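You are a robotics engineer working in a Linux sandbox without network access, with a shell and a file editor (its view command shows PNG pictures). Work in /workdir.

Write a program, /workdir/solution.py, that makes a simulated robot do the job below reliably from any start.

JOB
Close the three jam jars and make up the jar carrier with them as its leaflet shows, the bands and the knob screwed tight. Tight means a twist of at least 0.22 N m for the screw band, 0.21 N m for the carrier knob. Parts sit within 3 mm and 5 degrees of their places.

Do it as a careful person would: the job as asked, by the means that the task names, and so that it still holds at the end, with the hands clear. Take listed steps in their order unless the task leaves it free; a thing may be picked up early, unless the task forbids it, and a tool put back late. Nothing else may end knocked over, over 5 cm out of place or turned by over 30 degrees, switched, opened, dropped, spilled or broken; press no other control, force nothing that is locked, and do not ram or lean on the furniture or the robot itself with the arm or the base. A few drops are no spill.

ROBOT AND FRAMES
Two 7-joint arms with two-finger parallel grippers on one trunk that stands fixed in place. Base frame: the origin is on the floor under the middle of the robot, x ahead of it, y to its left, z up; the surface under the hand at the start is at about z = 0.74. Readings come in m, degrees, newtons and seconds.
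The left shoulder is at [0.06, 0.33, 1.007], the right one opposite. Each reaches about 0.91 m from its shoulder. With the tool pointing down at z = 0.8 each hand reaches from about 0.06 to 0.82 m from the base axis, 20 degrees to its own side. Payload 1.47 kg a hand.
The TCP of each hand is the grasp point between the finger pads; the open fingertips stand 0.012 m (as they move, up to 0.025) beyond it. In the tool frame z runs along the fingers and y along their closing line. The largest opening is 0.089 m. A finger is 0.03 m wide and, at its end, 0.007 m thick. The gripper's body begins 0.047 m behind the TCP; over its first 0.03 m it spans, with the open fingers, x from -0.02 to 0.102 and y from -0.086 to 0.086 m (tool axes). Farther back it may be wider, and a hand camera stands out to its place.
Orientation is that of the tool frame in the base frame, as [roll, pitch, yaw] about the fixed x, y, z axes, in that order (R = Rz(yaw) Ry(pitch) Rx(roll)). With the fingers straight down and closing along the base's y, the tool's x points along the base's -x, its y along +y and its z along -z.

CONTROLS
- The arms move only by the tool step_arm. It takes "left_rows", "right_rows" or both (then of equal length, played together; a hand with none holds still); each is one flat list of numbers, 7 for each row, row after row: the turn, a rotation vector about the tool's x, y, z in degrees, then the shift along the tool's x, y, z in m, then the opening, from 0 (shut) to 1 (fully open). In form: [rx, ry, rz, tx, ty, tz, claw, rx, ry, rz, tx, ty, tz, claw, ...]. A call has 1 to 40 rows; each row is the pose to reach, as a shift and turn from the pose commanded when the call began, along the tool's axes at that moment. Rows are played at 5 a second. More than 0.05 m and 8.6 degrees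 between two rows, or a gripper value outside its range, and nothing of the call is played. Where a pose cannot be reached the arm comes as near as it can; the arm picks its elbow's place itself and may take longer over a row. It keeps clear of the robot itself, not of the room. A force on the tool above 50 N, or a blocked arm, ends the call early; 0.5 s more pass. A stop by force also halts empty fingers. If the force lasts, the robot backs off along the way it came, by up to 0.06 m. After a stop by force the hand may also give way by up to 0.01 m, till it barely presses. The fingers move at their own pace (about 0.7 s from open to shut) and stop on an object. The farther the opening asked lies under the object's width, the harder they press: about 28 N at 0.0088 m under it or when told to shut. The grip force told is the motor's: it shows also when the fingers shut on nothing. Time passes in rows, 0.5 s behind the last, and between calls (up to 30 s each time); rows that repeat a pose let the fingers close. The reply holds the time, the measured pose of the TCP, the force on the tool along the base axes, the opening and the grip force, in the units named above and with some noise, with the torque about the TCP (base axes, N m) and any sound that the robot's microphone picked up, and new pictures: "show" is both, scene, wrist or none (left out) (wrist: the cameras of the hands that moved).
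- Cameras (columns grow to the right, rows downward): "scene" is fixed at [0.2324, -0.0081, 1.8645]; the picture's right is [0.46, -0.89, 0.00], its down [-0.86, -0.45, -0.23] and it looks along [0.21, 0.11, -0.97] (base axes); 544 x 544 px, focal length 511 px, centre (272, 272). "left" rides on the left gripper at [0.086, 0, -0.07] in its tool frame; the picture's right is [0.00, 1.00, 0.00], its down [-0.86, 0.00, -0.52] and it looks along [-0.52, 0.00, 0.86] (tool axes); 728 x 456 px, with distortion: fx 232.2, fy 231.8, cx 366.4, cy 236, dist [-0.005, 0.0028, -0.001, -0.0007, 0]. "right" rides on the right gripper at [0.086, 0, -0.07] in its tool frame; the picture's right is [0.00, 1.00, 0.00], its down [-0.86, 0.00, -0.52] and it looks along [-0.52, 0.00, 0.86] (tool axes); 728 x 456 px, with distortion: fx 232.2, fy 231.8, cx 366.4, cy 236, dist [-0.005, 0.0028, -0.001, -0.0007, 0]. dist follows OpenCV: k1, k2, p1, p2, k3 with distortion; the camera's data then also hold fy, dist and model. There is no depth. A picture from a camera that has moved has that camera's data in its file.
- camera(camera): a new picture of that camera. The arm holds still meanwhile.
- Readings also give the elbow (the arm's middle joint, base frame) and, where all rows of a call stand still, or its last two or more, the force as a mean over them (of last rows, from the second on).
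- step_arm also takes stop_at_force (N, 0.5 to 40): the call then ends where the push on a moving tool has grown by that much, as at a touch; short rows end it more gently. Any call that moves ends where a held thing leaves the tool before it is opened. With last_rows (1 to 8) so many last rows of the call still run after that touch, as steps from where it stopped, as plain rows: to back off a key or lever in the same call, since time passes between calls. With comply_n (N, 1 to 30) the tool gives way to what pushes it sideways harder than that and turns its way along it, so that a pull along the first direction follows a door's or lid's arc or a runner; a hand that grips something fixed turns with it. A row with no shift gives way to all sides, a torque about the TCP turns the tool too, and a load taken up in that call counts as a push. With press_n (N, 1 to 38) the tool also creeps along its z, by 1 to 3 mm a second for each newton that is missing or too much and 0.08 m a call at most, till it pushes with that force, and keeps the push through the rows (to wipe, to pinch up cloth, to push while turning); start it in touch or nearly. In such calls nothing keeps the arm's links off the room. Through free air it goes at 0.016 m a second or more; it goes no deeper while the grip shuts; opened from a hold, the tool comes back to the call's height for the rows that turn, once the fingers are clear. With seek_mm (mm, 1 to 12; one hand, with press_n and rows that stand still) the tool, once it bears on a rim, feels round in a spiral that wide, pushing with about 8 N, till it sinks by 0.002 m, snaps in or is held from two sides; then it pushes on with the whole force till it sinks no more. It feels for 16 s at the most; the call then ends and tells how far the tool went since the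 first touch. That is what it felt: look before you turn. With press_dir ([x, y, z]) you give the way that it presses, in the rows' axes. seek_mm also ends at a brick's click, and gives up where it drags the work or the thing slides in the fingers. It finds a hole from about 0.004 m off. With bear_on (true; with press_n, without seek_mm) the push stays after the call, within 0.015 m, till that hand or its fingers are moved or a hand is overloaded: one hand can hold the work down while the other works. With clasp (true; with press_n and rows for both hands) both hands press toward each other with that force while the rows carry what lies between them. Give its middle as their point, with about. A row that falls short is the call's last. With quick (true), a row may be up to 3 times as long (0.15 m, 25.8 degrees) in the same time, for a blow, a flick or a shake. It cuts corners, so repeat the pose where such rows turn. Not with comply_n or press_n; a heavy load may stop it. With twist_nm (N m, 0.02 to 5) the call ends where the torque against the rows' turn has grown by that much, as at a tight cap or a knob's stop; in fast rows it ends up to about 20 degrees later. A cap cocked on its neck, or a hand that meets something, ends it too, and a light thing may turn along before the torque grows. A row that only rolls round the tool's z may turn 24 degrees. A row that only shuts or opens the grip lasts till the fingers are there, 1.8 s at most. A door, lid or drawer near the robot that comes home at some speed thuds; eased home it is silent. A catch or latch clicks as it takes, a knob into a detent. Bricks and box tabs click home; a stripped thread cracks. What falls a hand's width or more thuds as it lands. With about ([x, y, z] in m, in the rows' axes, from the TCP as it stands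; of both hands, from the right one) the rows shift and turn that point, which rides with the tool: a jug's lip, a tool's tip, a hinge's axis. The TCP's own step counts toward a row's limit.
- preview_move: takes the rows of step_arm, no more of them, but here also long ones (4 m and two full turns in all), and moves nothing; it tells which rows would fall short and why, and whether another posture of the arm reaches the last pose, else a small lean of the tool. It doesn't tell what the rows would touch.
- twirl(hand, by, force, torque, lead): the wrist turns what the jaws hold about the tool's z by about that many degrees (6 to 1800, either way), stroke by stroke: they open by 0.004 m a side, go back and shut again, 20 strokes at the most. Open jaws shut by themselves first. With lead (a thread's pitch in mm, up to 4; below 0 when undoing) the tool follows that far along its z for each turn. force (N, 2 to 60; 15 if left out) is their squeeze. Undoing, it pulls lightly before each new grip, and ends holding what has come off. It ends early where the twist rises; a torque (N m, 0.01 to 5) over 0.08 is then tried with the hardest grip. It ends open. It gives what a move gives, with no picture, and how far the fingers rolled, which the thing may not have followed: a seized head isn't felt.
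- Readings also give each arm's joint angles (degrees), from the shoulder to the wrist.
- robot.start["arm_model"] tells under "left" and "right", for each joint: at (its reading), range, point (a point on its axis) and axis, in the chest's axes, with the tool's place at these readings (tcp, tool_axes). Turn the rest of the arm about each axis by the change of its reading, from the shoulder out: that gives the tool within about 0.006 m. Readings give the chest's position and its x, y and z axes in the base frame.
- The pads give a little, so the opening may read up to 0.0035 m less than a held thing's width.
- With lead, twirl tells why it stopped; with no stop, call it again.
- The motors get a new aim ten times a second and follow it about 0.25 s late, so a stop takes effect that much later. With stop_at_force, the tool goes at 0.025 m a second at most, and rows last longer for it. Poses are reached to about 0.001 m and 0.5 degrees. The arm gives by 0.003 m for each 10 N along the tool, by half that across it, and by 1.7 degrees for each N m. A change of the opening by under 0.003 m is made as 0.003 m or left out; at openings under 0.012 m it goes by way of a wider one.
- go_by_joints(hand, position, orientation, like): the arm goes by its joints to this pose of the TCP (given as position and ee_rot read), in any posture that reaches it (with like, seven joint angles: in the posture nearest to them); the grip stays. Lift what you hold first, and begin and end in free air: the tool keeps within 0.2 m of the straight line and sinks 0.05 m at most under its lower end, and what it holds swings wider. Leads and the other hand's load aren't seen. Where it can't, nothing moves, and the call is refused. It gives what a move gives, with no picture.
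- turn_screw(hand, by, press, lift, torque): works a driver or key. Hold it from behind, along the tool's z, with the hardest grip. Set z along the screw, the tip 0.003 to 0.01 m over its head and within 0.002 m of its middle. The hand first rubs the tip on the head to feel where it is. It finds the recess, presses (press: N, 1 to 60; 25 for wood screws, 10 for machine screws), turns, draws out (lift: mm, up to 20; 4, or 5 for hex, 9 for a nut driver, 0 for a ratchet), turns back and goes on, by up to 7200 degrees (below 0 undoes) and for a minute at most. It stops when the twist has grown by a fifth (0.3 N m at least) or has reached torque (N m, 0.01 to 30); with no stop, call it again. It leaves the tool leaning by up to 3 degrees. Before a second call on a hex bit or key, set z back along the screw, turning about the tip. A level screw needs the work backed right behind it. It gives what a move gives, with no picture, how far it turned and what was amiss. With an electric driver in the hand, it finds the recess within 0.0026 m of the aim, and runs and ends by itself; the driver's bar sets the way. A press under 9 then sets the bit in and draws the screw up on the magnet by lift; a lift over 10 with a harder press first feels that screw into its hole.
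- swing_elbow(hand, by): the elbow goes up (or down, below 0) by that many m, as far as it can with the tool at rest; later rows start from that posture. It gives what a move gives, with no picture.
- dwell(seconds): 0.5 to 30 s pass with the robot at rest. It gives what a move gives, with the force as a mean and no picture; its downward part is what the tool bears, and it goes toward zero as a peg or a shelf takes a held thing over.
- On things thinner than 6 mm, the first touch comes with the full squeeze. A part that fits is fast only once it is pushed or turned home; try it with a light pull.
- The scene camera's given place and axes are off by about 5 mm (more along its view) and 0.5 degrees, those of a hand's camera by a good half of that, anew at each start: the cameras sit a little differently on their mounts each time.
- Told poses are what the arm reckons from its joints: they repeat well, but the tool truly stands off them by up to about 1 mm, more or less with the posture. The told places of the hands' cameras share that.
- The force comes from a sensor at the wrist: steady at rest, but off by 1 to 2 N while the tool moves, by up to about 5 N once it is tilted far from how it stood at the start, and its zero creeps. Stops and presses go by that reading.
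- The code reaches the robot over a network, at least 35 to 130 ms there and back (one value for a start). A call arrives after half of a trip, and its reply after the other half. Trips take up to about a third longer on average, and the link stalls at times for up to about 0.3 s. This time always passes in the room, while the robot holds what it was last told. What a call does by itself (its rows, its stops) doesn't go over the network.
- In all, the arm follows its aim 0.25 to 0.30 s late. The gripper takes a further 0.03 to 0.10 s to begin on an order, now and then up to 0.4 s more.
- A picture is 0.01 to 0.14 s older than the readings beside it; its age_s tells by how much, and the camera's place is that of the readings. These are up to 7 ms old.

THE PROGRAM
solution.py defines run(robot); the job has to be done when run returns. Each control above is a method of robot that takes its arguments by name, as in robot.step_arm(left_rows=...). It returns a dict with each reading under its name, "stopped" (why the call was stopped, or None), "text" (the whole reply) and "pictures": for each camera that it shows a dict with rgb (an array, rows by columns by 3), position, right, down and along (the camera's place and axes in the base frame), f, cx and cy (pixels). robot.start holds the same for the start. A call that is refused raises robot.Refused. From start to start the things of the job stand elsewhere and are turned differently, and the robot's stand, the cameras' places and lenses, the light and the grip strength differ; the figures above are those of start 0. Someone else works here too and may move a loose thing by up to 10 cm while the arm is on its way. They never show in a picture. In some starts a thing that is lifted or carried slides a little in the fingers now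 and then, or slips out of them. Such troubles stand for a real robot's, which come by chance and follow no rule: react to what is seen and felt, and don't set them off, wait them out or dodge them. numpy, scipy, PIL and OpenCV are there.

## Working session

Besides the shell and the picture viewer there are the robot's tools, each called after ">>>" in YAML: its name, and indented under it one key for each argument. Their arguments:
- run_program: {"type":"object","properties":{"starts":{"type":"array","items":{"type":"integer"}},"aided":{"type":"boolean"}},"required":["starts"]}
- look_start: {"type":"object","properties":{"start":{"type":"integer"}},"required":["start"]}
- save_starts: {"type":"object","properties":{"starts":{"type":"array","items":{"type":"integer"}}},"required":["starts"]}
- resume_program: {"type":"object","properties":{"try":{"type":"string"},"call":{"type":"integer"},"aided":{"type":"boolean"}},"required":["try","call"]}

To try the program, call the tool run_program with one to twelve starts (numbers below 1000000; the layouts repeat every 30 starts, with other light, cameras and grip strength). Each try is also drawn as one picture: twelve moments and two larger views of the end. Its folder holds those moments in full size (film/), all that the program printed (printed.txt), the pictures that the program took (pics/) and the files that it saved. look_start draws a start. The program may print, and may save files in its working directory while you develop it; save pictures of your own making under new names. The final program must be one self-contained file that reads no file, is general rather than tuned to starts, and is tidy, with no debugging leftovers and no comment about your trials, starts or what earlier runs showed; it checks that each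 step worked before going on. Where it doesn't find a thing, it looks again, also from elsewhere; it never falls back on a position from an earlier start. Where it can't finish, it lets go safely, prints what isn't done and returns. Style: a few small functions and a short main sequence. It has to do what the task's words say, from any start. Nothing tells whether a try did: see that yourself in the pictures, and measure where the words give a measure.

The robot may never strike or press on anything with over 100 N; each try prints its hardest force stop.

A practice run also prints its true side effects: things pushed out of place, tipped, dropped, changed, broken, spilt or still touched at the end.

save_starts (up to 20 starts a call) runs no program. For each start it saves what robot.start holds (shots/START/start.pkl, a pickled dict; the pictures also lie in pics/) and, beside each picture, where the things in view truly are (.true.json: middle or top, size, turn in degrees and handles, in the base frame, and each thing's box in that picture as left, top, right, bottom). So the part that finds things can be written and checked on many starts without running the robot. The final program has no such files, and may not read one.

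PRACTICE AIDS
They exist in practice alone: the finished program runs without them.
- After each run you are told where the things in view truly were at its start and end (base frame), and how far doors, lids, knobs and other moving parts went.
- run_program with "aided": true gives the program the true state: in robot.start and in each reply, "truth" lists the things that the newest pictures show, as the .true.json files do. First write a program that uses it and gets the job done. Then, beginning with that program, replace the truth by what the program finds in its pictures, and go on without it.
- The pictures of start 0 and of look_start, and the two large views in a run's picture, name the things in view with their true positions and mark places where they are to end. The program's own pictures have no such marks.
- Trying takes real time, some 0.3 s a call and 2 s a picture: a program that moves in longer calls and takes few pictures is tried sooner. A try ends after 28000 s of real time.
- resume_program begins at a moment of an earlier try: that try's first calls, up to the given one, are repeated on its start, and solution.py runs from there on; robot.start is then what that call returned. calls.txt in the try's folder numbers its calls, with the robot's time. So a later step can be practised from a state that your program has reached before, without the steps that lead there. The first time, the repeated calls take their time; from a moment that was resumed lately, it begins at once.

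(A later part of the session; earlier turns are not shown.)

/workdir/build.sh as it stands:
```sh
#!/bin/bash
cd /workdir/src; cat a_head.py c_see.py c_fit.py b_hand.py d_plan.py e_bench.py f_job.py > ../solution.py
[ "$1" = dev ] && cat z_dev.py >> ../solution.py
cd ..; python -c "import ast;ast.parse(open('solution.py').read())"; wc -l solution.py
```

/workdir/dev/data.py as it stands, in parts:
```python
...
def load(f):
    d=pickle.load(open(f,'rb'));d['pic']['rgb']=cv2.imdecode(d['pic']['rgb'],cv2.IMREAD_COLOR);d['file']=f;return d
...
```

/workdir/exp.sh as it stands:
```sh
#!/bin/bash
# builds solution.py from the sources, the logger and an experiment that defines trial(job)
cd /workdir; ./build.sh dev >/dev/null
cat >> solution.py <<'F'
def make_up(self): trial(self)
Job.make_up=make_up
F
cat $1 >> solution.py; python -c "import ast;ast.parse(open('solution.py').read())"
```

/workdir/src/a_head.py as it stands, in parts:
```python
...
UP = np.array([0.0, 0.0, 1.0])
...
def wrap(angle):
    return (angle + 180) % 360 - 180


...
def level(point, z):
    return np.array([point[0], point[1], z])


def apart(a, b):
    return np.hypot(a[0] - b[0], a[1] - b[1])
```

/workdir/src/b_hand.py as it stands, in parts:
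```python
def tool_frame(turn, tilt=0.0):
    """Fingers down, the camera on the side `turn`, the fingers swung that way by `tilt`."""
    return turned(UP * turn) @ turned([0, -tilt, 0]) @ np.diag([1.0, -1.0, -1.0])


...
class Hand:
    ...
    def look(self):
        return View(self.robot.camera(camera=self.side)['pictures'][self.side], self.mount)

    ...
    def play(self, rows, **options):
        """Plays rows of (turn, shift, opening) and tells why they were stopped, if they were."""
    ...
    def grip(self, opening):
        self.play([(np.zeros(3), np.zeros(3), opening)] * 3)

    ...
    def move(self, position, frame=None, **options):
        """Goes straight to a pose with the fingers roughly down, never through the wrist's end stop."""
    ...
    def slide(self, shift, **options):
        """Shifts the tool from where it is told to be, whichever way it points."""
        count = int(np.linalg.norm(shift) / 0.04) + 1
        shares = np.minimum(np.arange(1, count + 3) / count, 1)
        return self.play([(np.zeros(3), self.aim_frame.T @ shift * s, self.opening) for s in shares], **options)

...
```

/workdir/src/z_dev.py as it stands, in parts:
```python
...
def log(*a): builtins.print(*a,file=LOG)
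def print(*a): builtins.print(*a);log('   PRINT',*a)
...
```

>>> resume_program:
  try: "021_start41"
  call: 260
  aided: true

```text
start 41: the program ran to its end; ended at 557 s after 54 calls; force stops 0; side effects: jc jar2 is still touched; jc band2 is still touched; picture: runs/022_start41/film.png
truly, at the start (base frame, m): jar carrier middle [0.561, 0.12, 0.813], turned -92.0 degrees; glass-top jar middle [0.53, 0.502, 0.782], turned 41.0 degrees; sealing ring middle [0.495, -0.108, 0.756], turned -87.0 degrees; glass disc lid middle [0.365, -0.061, 0.746], turned -84.0 degrees; glass-top jar middle [0.417, 0.296, 0.782], turned 163.0 degrees; sealing ring middle [0.499, -0.19, 0.756], turned -87.0 degrees; glass disc lid middle [0.718, -0.076, 0.746], turned -168.0 degrees; glass-top jar middle [0.42, 0.399, 0.782], turned 173.0 degrees; sealing ring middle [0.503, -0.272, 0.756], turned -87.0 degrees; glass disc lid middle [0.601, -0.035, 0.746], turned -79.0 degrees; wooden sleeve middle [0.771, -0.175, 0.77], turned 97.0 degrees; screw band middle [0.66, 0.293, 0.753], turned -179.0 degrees; screw band middle [0.725, 0.146, 0.753], turned -125.0 degrees; screw band middle [0.575, 0.362, 0.753], turned -1.0 degrees; carrier knob middle [0.575, -0.21, 0.755], turned -6.0 degrees; ribbed drying board middle [0.499, -0.19, 0.747], turned -87.0 degrees
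truly, at the end (base frame, m): jar carrier middle [0.561, 0.12, 0.813], turned -92.0 degrees; glass-top jar middle [0.595, 0.172, 0.79], turned 81.0 degrees; glass disc lid middle [0.596, 0.172, 0.832], turned -14.0 degrees; glass-top jar middle [0.499, 0.121, 0.79], turned -7.0 degrees; glass disc lid middle [0.284, 0.58, 1.08], turned -93.0 degrees; glass-top jar middle [0.285, 0.58, 1.038], turned -141.0 degrees; sealing ring middle [0.5, 0.121, 0.824], turned -125.0 degrees; glass disc lid middle [0.5, 0.121, 0.832], turned -150.0 degrees; wooden sleeve middle [0.771, -0.175, 0.77], turned 97.0 degrees; screw band middle [0.66, 0.293, 0.753], turned -179.0 degrees; screw band middle [0.725, 0.146, 0.753], turned -125.0 degrees; screw band middle [0.285, 0.58, 1.076], turned -68.0 degrees; carrier knob middle [0.575, -0.21, 0.755], turned -6.0 degrees
 ('band', [0.523, -0.013, 0.806], -137.0, 0)]
  turn False F [-0.2 -1.6  8.7] T 0.05 w 0.0568 [ 0.5205 -0.0132  0.8288] [('jar', [0.521, -0.014, 0.74], 110.0, 0), ('band', [0.521, -0.014, 0.806], -172.0, 0)]
  turn False F [-3.7 -0.3 10.8] T 0.1 w 0.0561 [ 0.5192 -0.0134  0.8275] [('jar', [0.519, -0.015, 0.74], 79.0, 0), ('band', [0.519, -0.014, 0.806], 157.0, 0)]
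  turn False F [-0.3  0.9  8.2] T 0.08 w 0.0561 [ 0.5211 -0.0114  0.8274] [('jar', [0.52, -0.012, 0.74], 43.0, 0), ('band', [0.52, -0.012, 0.806], 121.0, 0)]
press 20 F [-5.7  4.4 19.7] T 0.01 w 0.0554 [ 0.5216 -0.0073  0.8239] [('jar', [0.521, -0.008, 0.74], 43.0, 0), ('band', [0.521, -0.008, 0.806], 121.0, 0)]
  turn False F [-0.8  0.6 19.5] T 0.17 w 0.0561 [ 0.5249 -0.01    0.8214] [('jar', [0.524, -0.01, 0.74], 12.0, 0), ('band', [0.524, -0.01, 0.806], 87.0, 0)]
  turn False F [-0.5  0.1 20.1] T 0.17 w 0.0561 [ 0.5247 -0.0104  0.8192] [('jar', [0.524, -0.01, 0.74], -23.0, 0), ('band', [0.524, -0.01, 0.806], 51.0, 0)]
  turn False F [-1.5 -1.1 20.5] T 0.22 w 0.0561 [ 0.5226 -0.0123  0.8159] [('jar', [0.523, -0.012, 0.74], -59.0, 0), ('band', [0.523, -0.012, 0.806], 15.0, 0)]
  turn False F [-4.  -0.7 22.5] T 0.25 w 0.0561 [ 0.5217 -0.0125  0.8157] [('jar', [0.522, -0.012, 0.74], -95.0, 0), ('band', [0.522, -0.012, 0.806], -21.0, 0)]
  turn False F [-1.6  0.1 19.2] T 0.27 w 0.0561 [ 0.5229 -0.0105  0.8157] [('jar', [0.523, -0.011, 0.74], -131.0, 0), ('band', [0.523, -0.011, 0.806], -57.0, 0)]
press 30 F [-8.1  6.6 29.5] T 0.08 w 0.0571 [ 0.52   -0.0049  0.814 ] [('jar', [0.523, -0.004, 0.74], -124.0, 0), ('band', [0.523, -0.004, 0.806], -50.0, 0)]
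  turn False F [ 0.7  2.2 26. ] T 0.36 w 0.0571 [ 0.5247 -0.006   0.809 ] [('jar', [0.529, -0.007, 0.74], -159.0, 0), ('band', [0.529, -0.007, 0.806], -85.0, 0)]
  turn False F [ 1.5  1.4 26.8] T 0.25 w 0.0578 [ 0.5247 -0.0067  0.7956] [('jar', [0.527, -0.011, 0.74], 166.0, 0), ('band', [0.527, -0.011, 0.806], -120.0, 0)]
  turn False F [ 1.  -3.  31.2] T 0.14 w 0.0581 [ 0.5235 -0.0115  0.794 ] [('jar', [0.524, -0.016, 0.74], 131.0, 0), ('band', [0.524, -0.016, 0.806], -155.0, 0)]
  turn False F [ 1.3 -6.6 28.6] T 0.31 w 0.0578 [ 0.521  -0.0135  0.7938] [('jar', [0.519, -0.018, 0.74], 95.0, 0), ('band', [0.519, -0.017, 0.806], 168.0, 0)]
  turn False F [-2.  -3.7 29.6] T 0.2 w 0.0578 [ 0.5195 -0.0123  0.7936] [('jar', [0.515, -0.014, 0.74], 59.0, 0), ('band', [0.515, -0.014, 0.806], 133.0, 0)]
The carrier is made up; the bands and the knob are tight.
```

```bash
cd /workdir && cat > exp/table2.py <<'E'
def show(h,tag):
    h.look()
    t={t['kind']:t for t in LAST['T'] if t['kind'] in('jar','band') and apart(t['foot'],h.position)<0.02}
    log('   EXP',tag,'F',h.force,'T',h.twist,h.position, len(t)==2 and (t['jar']['foot'].round(3).tolist(),t['jar']['yaw'],wrap(t['band']['yaw']-t['jar']['yaw']),round(t['band']['foot'][2]-t['jar']['foot'][2],3)))
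def trial(job):
    h=job.hands[0];h.opening=0
    log('   EXP grip force',job.robot.start['left_gripper_force'])
    h.slide(0.035*UP)
    h.move(np.array([0.52,-0.01,0.88]),tool_frame(20))
    h.move(np.array([0.52,-0.01,0.845]))
    h.move(np.array([0.52,-0.01,0.83]),stop_at_force=4);show(h,'down')
    for f in (20,25,25,30,30,35):
        h.grip(0.067);h.move(level(h.position,0.842),tool_frame(20));h.grip(0)
        S=[]
        for k in range(8):
            s=h.play([(UP*a,np.zeros(3),0) for a in ([0,0,2,4] if k==0 else [2,4])],press_n=f);S.append((h.twist,round(h.force[2]),round((0.842-h.position[2])*1000)))
            if h.position[2]<0.826:break
        log('   EXP',f,[(float(a),int(b),int(c)) for a,b,c in S]);show(h,'end')
    h.grip(0.067);h.slide(0.05*UP)
E
./exp.sh exp/table2.py; grep -h -o "'left_gripper_force[^,]*" -r runs/003_start0/printed.txt | head -1; for s in 31 33 34 35 36 37; do grep -h -o "w 0.057[0-9]* [0-9.]* " runs/016_start$s/log.txt | head -2 | tr '\n' ' '; done
```

```text
'left_gripper_force'
```

>>> resume_program:
  try: "021_start41"
  call: 260
  aided: true

```text
start 41: the program ran to its end; ended at 519 s after 43 calls; force stops 0; side effects: none; picture: runs/023_start41/film.png
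truly, at the start (base frame, m): jar carrier middle [0.561, 0.12, 0.813], turned -92.0 degrees; glass-top jar middle [0.53, 0.502, 0.782], turned 41.0 degrees; sealing ring middle [0.495, -0.108, 0.756], turned -87.0 degrees; glass disc lid middle [0.365, -0.061, 0.746], turned -84.0 degrees; glass-top jar middle [0.417, 0.296, 0.782], turned 163.0 degrees; sealing ring middle [0.499, -0.19, 0.756], turned -87.0 degrees; glass disc lid middle [0.718, -0.076, 0.746], turned -168.0 degrees; glass-top jar middle [0.42, 0.399, 0.782], turned 173.0 degrees; sealing ring middle [0.503, -0.272, 0.756], turned -87.0 degrees; glass disc lid middle [0.601, -0.035, 0.746], turned -79.0 degrees; wooden sleeve middle [0.771, -0.175, 0.77], turned 97.0 degrees; screw band middle [0.66, 0.293, 0.753], turned -179.0 degrees; screw band middle [0.725, 0.146, 0.753], turned -125.0 degrees; screw band middle [0.575, 0.362, 0.753], turned -1.0 degrees; carrier knob middle [0.575, -0.21, 0.755], turned -6.0 degrees; ribbed drying board middle [0.499, -0.19, 0.747], turned -87.0 degrees
truly, at the end (base frame, m): jar carrier middle [0.561, 0.12, 0.813], turned -92.0 degrees; glass-top jar middle [0.595, 0.172, 0.79], turned 81.0 degrees; glass disc lid middle [0.596, 0.172, 0.832], turned -14.0 degrees; glass-top jar middle [0.499, 0.121, 0.79], turned -7.0 degrees; glass disc lid middle [0.519, -0.011, 0.824], turned -148.0 degrees; glass-top jar middle [0.52, -0.011, 0.782], turned 162.0 degrees; sealing ring middle [0.5, 0.121, 0.824], turned -125.0 degrees; glass disc lid middle [0.5, 0.121, 0.832], turned -150.0 degrees; wooden sleeve middle [0.771, -0.175, 0.77], turned 97.0 degrees; screw band middle [0.66, 0.293, 0.753], turned -179.0 degrees; screw band middle [0.725, 0.146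, 0.753], turned -125.0 degrees; screw band middle [0.52, -0.011, 0.82], turned -85.0 degrees; carrier knob middle [0.575, -0.21, 0.755], turned -6.0 degrees
The carrier is made up; the bands and the knob are tight.
```

```bash
cd /workdir && grep EXP runs/023*/log.txt | cut -c1-220
```

```text
   EXP grip force 27.8
   EXP down F [ 1.   0.  -2.6] T -0.01 [ 0.5195 -0.0098  0.8386] ([0.519, -0.01, 0.74], 151.0, 143.0, np.float64(0.067))
   EXP 20 [(-0.05, 13, 7), (0.0, 13, 10), (0.0, 14, 15), (0.01, 13, 19)]
   EXP end F [-0.8  2.9 13.2] T 0.01 [ 0.5222 -0.0108  0.8233] ([0.519, -0.011, 0.74], 153.0, 133.0, np.float64(0.066))
   EXP 25 [(0.0, 13, 17)]
   EXP end F [-2.4  4.4 13.4] T 0.0 [ 0.5216 -0.0102  0.8249] ([0.519, -0.011, 0.74], 153.0, 122.0, np.float64(0.066))
   EXP 25 [(0.02, 14, 18)]
   EXP end F [-2.1  3.2 14.4] T 0.02 [ 0.522  -0.011   0.8244] ([0.52, -0.012, 0.74], 155.0, 120.0, np.float64(0.066))
   EXP 30 [(0.02, 14, 21)]
   EXP end F [-2.9  3.7 14.2] T 0.02 [ 0.5219 -0.0108  0.8205] ([0.519, -0.012, 0.74], 158.0, 117.0, np.float64(0.066))
   EXP 30 [(0.01, 14, 21)]
   EXP end F [-1.1  2.3 13.7] T 0.01 [ 0.5225 -0.0113  0.821 ] ([0.52, -0.012, 0.74], 159.0, 116.0, np.float64(0.066))
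   EXP 35 [(0.02, 14, 24)]
   EXP end F [-0.4  1.7 14. ] T 0.02 [ 0.5216 -0.0106  0.8184] ([0.52, -0.011, 0.74], 162.0, 113.0, np.float64(0.066))
```

```bash
cd /workdir && cat dev/kin.py dev/ik.py | head -90; python - <<'E'
import pickle
s=pickle.load(open('/workdir/shots/0/start.pkl','rb'))
for j in s['arm_model']['right']['joints'] if isinstance(s['arm_model']['right'],dict) and 'joints' in s['arm_model']['right'] else [s['arm_model']['right']]: print(j)
E
```

```text
import numpy as np,pickle
from scipy.spatial.transform import Rotation as Rot
def fk(m,q,full=False):
    R=np.eye(3);t=np.zeros(3);pts=[];ax=[]
    for a,p,at,qi in zip(m['axis'],m['point'],m['at'],q):
        a=np.array(a);a=a/np.linalg.norm(a);p=np.array(p)
        pts.append(R@p+t);ax.append(R@a)
        Q=Rot.from_rotvec(a*np.radians(qi-at)).as_matrix()
        t=R@(p-Q@p)+t;R=R@Q
    o=np.array([0,0,1.007])
    P=R@np.array(m['tcp'])+t+o;T=R@np.array(m['tool_axes']).T
    return (P,T,np.array(pts)+o,np.array(ax)) if full else (P,T)
import sys;sys.path.insert(0,'/workdir/dev')
import numpy as np,pickle
from kin import fk
from scipy.spatial.transform import Rotation as Rot
from scipy.optimize import least_squares
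M=pickle.load(open('/workdir/shots/0/start.pkl','rb'))['arm_model']
def ik(h,p,R,q0):
    rg=np.array(M[h]['range'])
    def f(q):
        P,T=fk(M[h],q);return np.r_[(P-p)*1000,Rot.from_matrix(T.T@R).as_rotvec(degrees=True)*5,q[2]*0.05]
    s=least_squares(f,np.clip(q0,rg[:,0]+1,rg[:,1]-1),bounds=(rg[:,0],rg[:,1]));return s.x,np.linalg.norm(s.fun[:6])
if __name__=='__main__':
  rng=np.random.default_rng(0)
  for h,sg in(('left',1),('right',-1)):
    for up in(1,-1):
      for al in(-90,-70):
        a=np.radians(al*sg);z=np.array([np.cos(a),np.sin(a),0]);x=np.array([0,0,up]);R=np.c_[x,np.cross(z,x),z]
        out=set()
        for k in range(25):
            q,e=ik(h,np.array([0.5,0,1.0]),R,np.r_[0,-10,0,100,rng.uniform(-170,170),rng.uniform(-90,170),rng.uniform(-170,170)])
            if e<1: out.add(tuple(np.round(q).astype(int).tolist()))
        print(h,'cam up' if up>0 else 'cam down',al,out)
{'at': [49.58, -17.22, -11.72, 116.53, -3.49, 80.31, -141.05], 'range': [[-175.0, 175.0], [-116.0, 118.0], [-175.0, 175.0], [-3.0, 181.0], [-175.0, 175.0], [-95.0, 178.0], [-175.0, 175.0]], 'point': [[0.06, -0.33, 0.0], [0.06, -0.33, 0.0], [0.0038, -0.396, 0.2799], [0.0437, -0.3656, 0.2951], [0.3193, -0.1488, 0.3141], [0.3193, -0.1488, 0.3141], [0.3785, -0.101, 0.2172]], 'axis': [[0.0, 0.0, 1.0], [-0.7613, 0.6484, 0.0], [-0.192, -0.2254, 0.9552], [-0.6196, 0.7826, 0.0602], [0.7667, 0.6199, -0.1672], [-0.6287, 0.7776, 0.0001], [0.0008, 0.0007, -1.0]], 'slides': [False, False, False, False, False, False, False], 'tcp': [0.3786, -0.1008, 0.0674], 'tool_axes': [[-1.0, -0.0001, -0.0008], [-0.0001, 1.0, 0.0007], [0.0008, 0.0007, -1.0]]}
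```

```bash
cd /workdir && cat build.sh && cat src/a_head.py src/c_see.py
```

```text
#!/bin/bash
cd /workdir/src; cat a_head.py c_see.py c_fit.py b_hand.py d_plan.py e_bench.py f_job.py > ../solution.py
[ "$1" = dev ] && cat z_dev.py >> ../solution.py
cd ..; python -c "import ast;ast.parse(open('solution.py').read())"; wc -l solution.py
"""Closes three jam jars and makes up the jar carrier, in the order of its leaflet."""
from contextlib import suppress
from dataclasses import dataclass
from itertools import product

import cv2
import numpy as np
from scipy.optimize import least_squares
from scipy.spatial.transform import Rotation

UP = np.array([0.0, 0.0, 1.0])
TABLE = 0.74
POST_TOP = TABLE + 0.147
POCKET_CIRCLE = 0.062
FULL_OPENING = 0.0887
WALL_GRIP = 0.0191
BOARD_TOP = 0.014
RING_DROP = 0.01
CLOSED_JAR = 0.093
STATION = np.array([0.5, 0.0, TABLE + 0.36])
SIDEWAYS_JOINTS = [-10, 15, 0, 126, 85, 96, 38]


@dataclass(frozen=True)
class Kind:
    count: int
    radius: float
    height: float
    grip: float      # height of the TCP over the foot
    opening: float   # of the fingers on their way down to it
    width: float     # as the shut fingers read it
    entry: float     # height of the foot over the table where it first can meet its seat
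    seat: float      # height of the foot over the table once it is put on


KINDS = {
    'jar': Kind(3, 0.029, 0.084, 0.060, 0.072, 0.0577, 0.026, 0.008),
    'ring': Kind(3, 0.0245, 0.004, 0.025, 0.022, 0.0108, 0.092, 0.092),
    'lid': Kind(3, 0.0245, 0.012, 0.0245, 0.062, 0.0483, 0.092, 0.086),
    'band': Kind(3, 0.0285, 0.027, 0.035, 0.070, 0.0565, 0.098, 0.080),
    'sleeve': Kind(1, 0.011, 0.060, 0.060, 0.036, 0.0213, 0.147, 0.075),
    'knob': Kind(1, 0.016, 0.030, 0.038, 0.046, 0.0312, 0.147, 0.142),
}


@dataclass(eq=False)
class Thing:
    kind: str
    foot: np.ndarray
    yaw: float = 0.0


class Trouble(Exception):
    """A step did not work; the text tells why."""


def heading(angle):
    return np.array([np.cos(np.radians(angle)), np.sin(np.radians(angle)), 0.0])


def azimuth(vector):
    return np.degrees(np.arctan2(vector[1], vector[0]))


def wrap(angle):
    return (angle + 180) % 360 - 180


def turned(vector):
    return Rotation.from_rotvec(vector, degrees=True).as_matrix()


def rotvec(matrix):
    return Rotation.from_matrix(matrix).as_rotvec(degrees=True)


def level(point, z):
    return np.array([point[0], point[1], z])


def apart(a, b):
    return np.hypot(a[0] - b[0], a[1] - b[1])




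# Bounds on redness, blueness and lightness: logarithms, measured from the table's own green.
COLOURS = {
    'table': ((-0.08, -0.09, -0.9), (0.09, 0.07, 0.4)),
    'jam': ((0.47, -9, -0.6), (9, -0.2, 9)),
    'glass': ((0.1, -0.2, -0.25), (0.45, 0.3, 9)),
    'red': ((0.6, -0.25, -9), (9, 0.2, 9)),
    'pale': ((-0.05, 0.07, 0.06), (0.13, 0.3, 9)),
    'glare': ((-0.05, -0.1, 0.33), (0.3, 0.35, 9)),
    'gold': ((0.2, -9, -0.7), (0.52, -0.38, 9)),
    'shine': ((0.1, -9, 0.15), (0.5, -0.1, 9)),
    'shade': ((-9, -9, -9), (9, 9, -0.6)),
    'brown': ((0.36, -0.45, -1.3), (0.58, -0.08, 0.1)),
    'black': ((0.08, 0.06, -9), (0.32, 0.4, -0.12)),
    'steel': ((0.12, 0.05, -0.9), (0.3, 0.35, 9)),
    'wood': ((0.28, -0.2, -1.2), (0.6, 0.08, 0.4)),
    'paper': ((0.12, 0.05, 0.1), (0.3, 0.3, 9)),
}


def disc(height, *radii, count=12):
    return np.array([r * heading(360 * (k + 0.5 * i) / count) + height * UP
                     for i, r in enumerate(radii) for k in range(count)])


def grid(*axes):
    return np.stack(np.meshgrid(*axes, indexing='ij'), axis=-1).reshape(-1, len(axes))


def on_leaflet(ups, sides):
    return np.array([[0.73 * up, side, up] for up in ups for side in sides])


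# Marks that tell a thing: colours, the points where they show, and the share of them that is ample.
MARKS = {
    'jar': [('jam', np.r_[disc(0.075, 0.007, count=6), disc(0.025, 0.012, count=6)], 0.35),
            ('glass', disc(0.077, 0.018, 0.022), 0.8),
            ('jam glass wood', np.r_[disc(0.012, 0.019), disc(0.075, 0.023)], 1),
            ('table', np.r_[disc(0.01, 0.037), disc(0.075, 0.034)], 0.6)],
    'ring': [('red', disc(0.003, 0.0215, 0.023), 1),
             ('wood table steel', disc(0.003, 0.012, 0.032), 0.8)],
    'lid': [('pale glare', disc(0.012, 0.008, 0.02), 1),
            ('table', disc(0.01, 0.032, 0.038), 0.8)],
    'band': [('gold shine', disc(0.027, 0.021, 0.025), 1),
             ('shade', disc(0.027, 0.004, 0.011, count=6), 0.8),
             ('table', disc(0.02, 0.04, 0.046), 0.5)],
    'sleeve': [('brown', np.r_[disc(0.058, 0.007, count=6), disc(0.03, 0.005, count=6), disc(0.006, 0.005, count=6)], 1),
               ('table', disc(0.06, 0.018, 0.023), 0.7),
               ('table', disc(0.005, 0.02, 0.025), 0.7)],
    'knob': [('black', disc(0.027, 0.005, 0.012, count=6), 1),
             ('table', disc(0.025, 0.024, 0.03), 0.85)],
    'carrier': [('steel', disc(0.008, 0.05, 0.094, count=18), 0.9),
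                ('table', disc(0.008, 0.108, 0.116, count=18), 0.9)],
    'board': [('wood red', disc(0.01, 0.008, 0.024), 1),
              ('wood red', grid(np.linspace(-0.117, 0.117, 9), [-0.022, 0, 0.022], [0.01]), 1),
              ('table', np.r_[grid(np.linspace(-0.11, 0.11, 6), [-0.042, 0.042], [0.005]),
                              grid([-0.137, 0.137], [-0.02, 0, 0.02], [0.005])], 0.95)],
    'leaflet': [('paper', on_leaflet([0.012, 0.03], np.linspace(-0.2, 0.2, 11)), 1),
                ('table', np.r_[grid([-0.012], np.linspace(-0.2, 0.2, 11), [0]),
                                on_leaflet([0.005, 0.015], [-0.225, 0.225])], 1)],
}


class View:
    """A picture with the place that it was taken from, put right by what is known of the camera's mount."""

    def __init__(self, picture, mount=np.zeros(6)):
        self.focal = np.array([picture['f'], picture.get('fy', picture['f'])])
        self.centre = np.array([picture['cx'], picture['cy']]) - 0.5
        self.told = np.array(picture['position']), np.array([picture[k] for k in ('right', 'down', 'along')]).T
        self.remount(mount)
        matrix = np.c_[np.r_[np.diag(self.focal), [[0, 0]]], [*self.centre, 1]]
        rgb = cv2.undistort(np.float32(picture['rgb']), matrix, np.array(picture.get('dist', [0.0] * 5)))
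        red, green, blue = cv2.split(np.log(rgb + 4))
        tint = np.dstack([red - green, blue - green, green])
        greens = tint[(red + blue - 2 * green < -0.25) & (red - green < -0.03) & (green > 3.8)]
        self.tint = tint - np.median(greens if len(greens) else tint.reshape(-1, 3), axis=0)
        self.smooth = cv2.GaussianBlur(np.log(rgb + 20), (0, 0), 0.7)

    def remount(self, mount):
        self.eye = self.told[0] + self.told[1] @ mount[:3]
        self.axes = self.told[1] @ turned(mount[3:])

    def pixels(self, points):
        seen = (points - self.eye) @ self.axes
        return seen[..., :2] / np.maximum(seen[..., 2:], 0.001) * self.focal + self.centre

    @staticmethod
    def sample(image, pixels):
        """The image at these pixels, or zero outside it."""
        flat = np.float32(pixels).reshape(-1, 2)
        table = np.resize(flat, (len(flat) // 1024 + 1, 1024, 2))
        values = cv2.remap(image, table, None, cv2.INTER_LINEAR).reshape(-1, *image.shape[2:])
        return values[:len(flat)].reshape(*pixels.shape[:-1], *image.shape[2:])

    def share(self, colours, points):
        """The share of the points (last axis but one) that show one of the colours."""
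        mask = np.max([cv2.inRange(self.tint, *COLOURS[c]) for c in colours.split()], axis=0)
        return self.sample(mask, self.pixels(points)).mean(axis=-1) / 255

    def likeness(self, kind, feet, yaw=0):
        """How much a thing of this kind seems to stand at each of the places, from 0 to 1."""
        score = np.ones(len(feet))
        for colours, points, ample in MARKS[kind]:
            alive = score > 0.15
            if alive.any():
                share = self.share(colours, feet[alive, None] + points @ turned(UP * yaw).T)
                score[alive] *= np.minimum(share / ample, 0.9 + 0.1 * share)
        return score * (score > 0.15)


def find(views, kind, height=0.0, yaws=(0,)):
    """The things of a kind that two or more views agree on, the surest first."""
    xs, ys = np.arange(0.22, 0.95, 0.004), np.arange(-0.65, 0.75, 0.004)
    feet = grid(xs, ys, [TABLE + height])
    colours, points, _ = MARKS[kind][0]
    hopeful = np.max([view.share(colours, feet[:, None] + points[::4]) for view in views], axis=0) > 0.3
    scores, maps = [], np.zeros((len(views), len(xs), len(ys)))
    for yaw in yaws:
        maps.reshape(len(views), -1)[:, hopeful] = [view.likeness(kind, feet[hopeful], yaw) for view in views]
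        agreed = np.sort([cv2.dilate(m, np.ones((5, 5))) for m in maps], axis=0)[-2:].mean(axis=0)
        scores.append((agreed + 0.05 * cv2.blur(np.sum(maps ** 2, axis=0), (3, 3))).ravel())
    best, things = np.max(scores, axis=0), []
    while best.max() > 0.65:
        k = best.argmax()
        things.append(Thing(kind, feet[k], yaws[np.argmax([score[k] for score in scores])]))
        best[np.linalg.norm(feet - feet[k], axis=1) < 0.04] = 0
    return things
```

```bash
cd /workdir && cat src/c_fit.py src/b_hand.py
```

```text
# Edges of the parts, as circles: radius, height, and 1 where only the half that faces the camera shows, -1 the other.
EDGES = {
    'jar': [(0.0152, 0.084, 0), (0.0247, 0.074, 0), (0.019, 0.074, 1)],
    'ring': [(0.0245, 0.004, -1), (0.0246, 0.0007, 1), (0.0198, 0.0036, 1), (0.0197, 0.001, -1)],
    'lid': [(0.0237, 0.012, -1), (0.0242, 0.010, 1), (0.0245, 0, 1)],
    'band': [(0.0287, 0.027, 0), (0.017, 0.027, 0)],
    'sleeve': [(0.0111, 0.06, 0), (0.0043, 0.0587, 0), (0.0108, 0, 1)],
    'knob': [(0.0121, 0.0303, 0), (0.0154, 0.027, -1), (0.0154, 0.0157, 1)],
    'carrier': [(0.0997, 0.008, 0)],
    'pocket': [(0.0344, 0.027, 0), (0.0306, 0.024, 0)],
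    'mouth': [(0.0152, 0.084, 0)],
}


def outline(view, kind, foot, frame=np.eye(3)):
    """Points on the edges of a thing that show in the view, each with the way out from it."""
    points = []
    for radius, height, side in EDGES[kind]:
        outward = disc(0, 1, count=int(24 + 600 * radius)) @ frame.T
        circle = foot + radius * outward + height * frame[:, 2]
        facing = np.sum(outward * (view.eye - circle), axis=1)
        points.append(np.stack([circle, outward], axis=1)[side * facing >= 0])
    return np.concatenate(points)


def across(view, edges, axis):
    """The direction in the picture that crosses each edge."""
    along = view.pixels(edges[:, 0] + 0.001 * np.cross(axis, edges[:, 1])) - view.pixels(edges[:, 0])
    return along[:, ::-1] * [1, -1] / np.linalg.norm(along, axis=1, keepdims=True)


def contrast(view, pixels, normals):
    step = view.sample(view.smooth, pixels + 0.7 * normals) - view.sample(view.smooth, pixels - 0.7 * normals)
    tint = step - step.mean(axis=-1, keepdims=True)
    inside = ((pixels > 4) & (pixels < np.array(view.smooth.shape[1::-1]) - 5)).all(axis=-1)
    return np.linalg.norm(step + 2 * tint, axis=-1) * inside


def trace(view, pixels, normals):
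    """The nearest sharp edge across each pixel, and whether there is one."""
    steps = np.linspace(-2.5, 2.5, 51)
    profile = contrast(view, pixels[:, None] + steps[:, None] * normals[:, None], normals[:, None])
    peak = (profile * np.exp(-steps ** 2 / 18)).argmax(axis=1)
    near = abs(steps - steps[peak][:, None]) < 1
    weight = np.maximum(profile - 0.8 * profile[np.arange(len(peak)), peak][:, None], 0) * near + 1e-9
    offset = weight @ steps / weight.sum(axis=1)
    return pixels + offset[:, None] * normals, (profile.max(axis=1) > 0.05) & (abs(offset) < 2)


def displaced(points, pivot, changes):
    """The points after each of the changes, given as a shift and a turn about the pivot."""
    return (points - pivot) @ turned(changes[..., 3:]).swapaxes(-1, -2) + pivot + changes[..., None, :3]


def fit_edges(view, edges, pivot, freedoms, axis=UP):
    """Lays edges onto the picture. A freedom is the largest change of one kind that may be needed.

    Tells the change, and the share of the edges that the picture bears out."""
    freedoms, points, normals = np.array(freedoms), edges[:, 0], across(view, edges, axis)
    swept = np.linalg.norm(view.pixels(displaced(points, pivot, 0.01 * freedoms)) - view.pixels(points), axis=-1)
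    tried = grid(*(np.linspace(-1, 1, 2 * int(s * 100 / 1.5) + 3) for s in swept.mean(axis=1)))
    strength = contrast(view, view.pixels(displaced(points[::2], pivot, tried @ freedoms)), normals[::2])
    amounts = tried[(strength / (strength + 0.15)).mean(axis=1).argmax()]

    def misses(amounts):
        return np.sum((view.pixels(displaced(points, pivot, amounts @ freedoms)) - found) * normals, axis=1) * sharp

    for _ in range(3):
        found, sharp = trace(view, view.pixels(displaced(points, pivot, amounts @ freedoms)), normals)
        amounts = least_squares(misses, amounts, loss='cauchy', f_scale=0.5).x
    return amounts @ freedoms, np.mean(sharp & (abs(misses(amounts)) < 0.7))


def sideways(span):
    return [[span, 0, 0, 0, 0, 0], [0, span, 0, 0, 0, 0]]


def calibrate(views, things):
    """The error in a hand camera's mount, from how the things shift between its views."""
    mount, shifts = np.zeros(6), np.zeros((len(things), 3))
    for span in (0.012, 0.003):
        sightings = []
        for view, (k, thing) in product(views, enumerate(things)):
            view.remount(mount)
            foot = thing.foot + shifts[k]
            if view.likeness(thing.kind, foot + grid(*[np.linspace(-span, span, 7)] * 2, [0])).max() > 0.7:
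                edges = outline(view, thing.kind, foot)
                change, share = fit_edges(view, edges, foot, sideways(span))
                normals = across(view, edges, UP)
                found, sharp = trace(view, view.pixels(edges[:, 0] + change[:3]), normals)
                if share > 0.5:
                    sightings.append((view, k, edges[sharp, 0] - shifts[k], found[sharp], normals[sharp]))

        def misses(unknown):
            for view in views:
                view.remount(unknown[:6] * [0.001, 0.001, 0.001, 0.1, 0.1, 0.1])
            moved = np.c_[unknown[6:].reshape(-1, 2) / 1000, np.zeros(len(things))]
            return np.concatenate([unknown / 10, *(np.sum((view.pixels(points + moved[k]) - found) * normals, axis=1)
                                                   for view, k, points, found, normals in sightings)])

        unknown = least_squares(misses, np.zeros(6 + 2 * len(things)), loss='soft_l1', f_scale=0.5).x
        mount = unknown[:6] * [0.001, 0.001, 0.001, 0.1, 0.1, 0.1]
        shifts[:, :2] = unknown[6:].reshape(-1, 2) / 1000
    return mount


def locate(view, kind, foot, span):
    """Where a standing thing is, judged by its edges, or None if they don't show near that place."""
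    change, share = fit_edges(view, outline(view, kind, foot), foot, sideways(span))
    return foot + change[:3] if share > 0.33 and abs(change).max() < 1.3 * span else None


def spot(view, kind, foot, span):
    """Like locate, for a thing that stands free and is first picked out by its colours."""
    feet = foot + grid(*[np.linspace(-span, span, 41)] * 2, [0])
    scores = view.likeness(kind, feet)
    best = feet[scores.argmax()]
    near = (scores > 0.9 * scores.max()) & (np.linalg.norm(feet - best, axis=1) < 0.015)
    return locate(view, kind, feet[near].mean(axis=0), 0.01) if scores.max() > 0.4 else None
def tool_frame(turn, tilt=0.0):
    """Fingers down, the camera on the side `turn`, the fingers swung that way by `tilt`."""
    return turned(UP * turn) @ turned([0, -tilt, 0]) @ np.diag([1.0, -1.0, -1.0])


@dataclass
class Hold:
    """How a thing lies in the fingers."""
    part: Thing
    length: float      # from its top to its foot
    lie: np.ndarray    # its top along the tool's x, y and z, and the tilt of the tool that keeps it upright
    bias: np.ndarray   # what the picture adds to that

    def frame(self):
        return tool_frame(0, self.lie[3]).T

    def foot(self):
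        return self.lie[:3] - self.length * self.frame()[:, 2]


class Hand:
    def __init__(self, robot, side):
        self.robot, self.side = robot, side
        self.sign = 1 if side == 'left' else -1
        self.shoulder = np.array([0.06, 0.33 * self.sign, 1.007])
        self.mount = np.zeros(6)
        self.opening = FULL_OPENING
        self.parked = False
        self.hold = None
        self.read(robot.start)
        self.aim, self.aim_frame = self.position, self.frame

    def read(self, reply):
        self.position = np.array(reply[self.side + '_position'])
        self.frame = Rotation.from_euler('xyz', reply[self.side + '_ee_rot'], degrees=True).as_matrix()
        self.force = np.array(reply[self.side + '_contact_force'])
        self.twist = reply[self.side + '_wrist_torque'][2]
        self.width = reply[self.side + '_width']
        self.joints = reply[self.side + '_joint angles']
        return reply.get('stopped')

    def check_hold(self):
        if self.hold and self.width < 0.005:
            kind, self.hold = self.hold.part.kind, None
            raise Trouble(f'the {kind} slipped out of the fingers')

    def look(self):
        return View(self.robot.camera(camera=self.side)['pictures'][self.side], self.mount)

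    def see_hold(self, view, span):
        """The lie of the held thing as the view shows it, and the share of its edges that bear this out."""
        hold, (x, y, z) = self.hold, self.frame.T
        frame, top = self.frame @ hold.frame(), self.position + self.frame @ hold.lie[:3]
        edges = outline(view, hold.part.kind, top - KINDS[hold.part.kind].height * frame[:, 2], frame)
        freedoms = [[*x * span, 0, 0, 0], [*y * 0.0015, 0, 0, 0], [*z * span, 0, 0, 0], [0, 0, 0, *y * span * 1500]]
        change, share = fit_edges(view, edges, top, freedoms, frame[:, 2])
        return hold.lie + [*change[:3] @ self.frame, -change[3:] @ y] - hold.bias, share

    def review_hold(self, view):
        """Takes note if the held thing has slid in the fingers."""
        lie, share = max((self.see_hold(view, span) for span in (0.002, 0.012)), key=lambda seen: seen[1])
        if share < 0.3:
            raise Trouble(f'the {self.hold.part.kind} lies askew in the fingers')
        if np.any(abs(lie - self.hold.lie) > [0.0012, 0.0012, 0.0015, 2]):
            self.hold.lie = lie

    def play(self, rows, **options):
        """Plays rows of (turn, shift, opening) and tells why they were stopped, if they were."""
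        flat = [float(v) for turn, shift, opening in rows for v in (*turn, *shift, min(opening / FULL_OPENING, 1))]
        stopped = self.read(self.robot.step_arm(**{self.side + '_rows': flat}, **options))
        turn, shift, self.opening = rows[-1]
        self.aim, self.aim_frame = self.aim + self.aim_frame @ shift, self.aim_frame @ turned(turn)
        if stopped or np.linalg.norm(self.aim - self.position) > 0.004 or abs(self.aim_frame - self.frame).max() > 0.04:
            self.aim, self.aim_frame = self.position, self.frame
        self.parked = False
        self.check_hold()
        return stopped

    def grip(self, opening):
        self.play([(np.zeros(3), np.zeros(3), opening)] * 3)

    def let_go(self, kind):
        self.hold = None
        self.grip(0.017 if kind == 'ring' else KINDS[kind].width + 0.01)

    def wrist_angle(self, position, turn):
        return wrap(turn - azimuth(position - self.shoulder))

    def reaches(self, position, frame):
        wrist = position - 0.247 * frame[:, 2] - self.shoulder
        outward = wrist - (wrist @ frame[:, 2]) * frame[:, 2]
        return 0.2 < np.linalg.norm(wrist - 0.076 * outward / np.linalg.norm(outward)) < 0.642

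    def leaning(self, position, frame):
        """The frame, leant outward just as far as it takes to reach the position."""
        axis = heading(azimuth(position - self.shoulder) - 90)
        frames = (turned(axis * lean) @ frame for lean in range(45))
        return next((f for f in frames if self.reaches(position, f)), frame)

    def posture(self, position, frame):
        """A pose as numbers that can be blended: position, lean, and turn on the wrist's own scale."""
        normal = np.cross(-UP, frame[:, 2])
        lean = normal / np.sinc(np.arccos(np.clip(-frame[2, 2], -1, 1)) / np.pi) * 180 / np.pi
        turn = azimuth(turned(-lean) @ frame[:, 0])
        return np.r_[position, lean, azimuth(position - self.shoulder) + self.wrist_angle(position, turn)]

    def move(self, position, frame=None, **options):
        """Goes straight to a pose with the fingers roughly down, never through the wrist's end stop."""
        frame = self.leaning(position, self.aim_frame if frame is None else frame)
        while True:
            start = self.posture(self.aim, self.aim_frame)
            way = self.posture(position, frame) - start
            count = int(max(np.linalg.norm(way[:3]) / 0.04, (np.linalg.norm(way[3:6]) + abs(way[6])) / 8)) + 1
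            rows = []
            for share in np.minimum(np.arange(1, count + 3) / count, 1)[:40]:
                at = start + way * share
                turn = rotvec(self.aim_frame.T @ turned(at[3:6]) @ tool_frame(at[6]))
                rows.append((turn, self.aim_frame.T @ (at[:3] - self.aim), self.opening))
            stopped = self.play(rows, **options)
            self.aim = self.aim + 0.3 * (self.position - self.aim)
            self.aim_frame = turned(0.3 * rotvec(self.frame @ self.aim_frame.T)) @ self.aim_frame
            if stopped or count <= 40:
                return stopped

    def settle(self, position, frame):
        """Moves, and works off what the arm misses the pose by."""
        for _ in range(3):
            self.move(position, frame)
            if apart(self.position, position) < 0.0007:
                return

    def slide(self, shift, **options):
        """Shifts the tool from where it is told to be, whichever way it points."""
        count = int(np.linalg.norm(shift) / 0.04) + 1
        shares = np.minimum(np.arange(1, count + 3) / count, 1)
        return self.play([(np.zeros(3), self.aim_frame.T @ shift * s, self.opening) for s in shares], **options)

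    def travel(self, position, frame, height):
        """Goes up to a free height, across, and down to the position."""
        if self.position[2] < height - 0.005:
            self.move(level(self.position, height))
        self.move(level(position, max(height, position[2])), frame)
        if position[2] < height - 0.005:
            return self.move(position, frame, stop_at_force=10)

    def swing_to(self, position, frame, joints):
        angles = Rotation.from_matrix(frame).as_euler('xyz', degrees=True)
        self.aim, self.aim_frame, self.parked = np.array(position), frame, False
        self.read(self.robot.go_by_joints(hand=self.side, position=[float(v) for v in position],
                                          orientation=[float(v) for v in angles], like=joints))

    def park(self):
        if not self.parked:
            if self.position[2] < TABLE + 0.25:
                self.move(level(self.position, TABLE + 0.26))
            self.swing_to([0.28, 0.58 * self.sign, TABLE + 0.31], tool_frame(0), [-49, -20, 0, 125, 0, 75, -49])
            self.parked = True

    def stroke(self, angle, step, press, **options):
        """Shuts the fingers, bears down a little and turns clockwise by the angle."""
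        down = UP * press
        rolls = np.linspace(0, angle, int(np.ceil(angle / step)) + 1)
        self.grip(0)
        return self.play([(UP * roll, down, 0) for roll in (*rolls, angle, angle)], **options)

    def wring(self):
        """Turns on in small steps till the twist is ample, and tells the highest twist felt."""
        highest = 0
        for _ in range(15):
            self.play([(UP * 2, np.zeros(3), 0)])
            highest = max(highest, self.twist)
            if highest > 0.4:
                break
        return highest

    def run_on(self, position, turn, length):
        for _ in range(int(np.ceil(800 / length))):
            self.move(position, tool_frame(turn))
            self.stroke(length, 24, 0.0025)
            self.let_go('band')

    def tighten(self, kind, position, turn, length, strokes, step):
        for _ in range(strokes):
            self.move(position, tool_frame(turn))
            twist = self.wring() if self.stroke(length, step, 0.0015, twist_nm=0.15) else 0
            self.let_go(kind)
            if twist > 0.25:
                return
        raise Trouble(f'the {kind} does not get tight')

    def seek(self):
        """Feels round for the way down past a rim; tells how far the tool went."""
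        before, down = self.position, [float(v) for v in self.aim_frame.T @ -UP]
        self.play([(np.zeros(3), np.zeros(3), 0)] * 10, press_n=8, seek_mm=4, press_dir=down)
        return self.position - before
```

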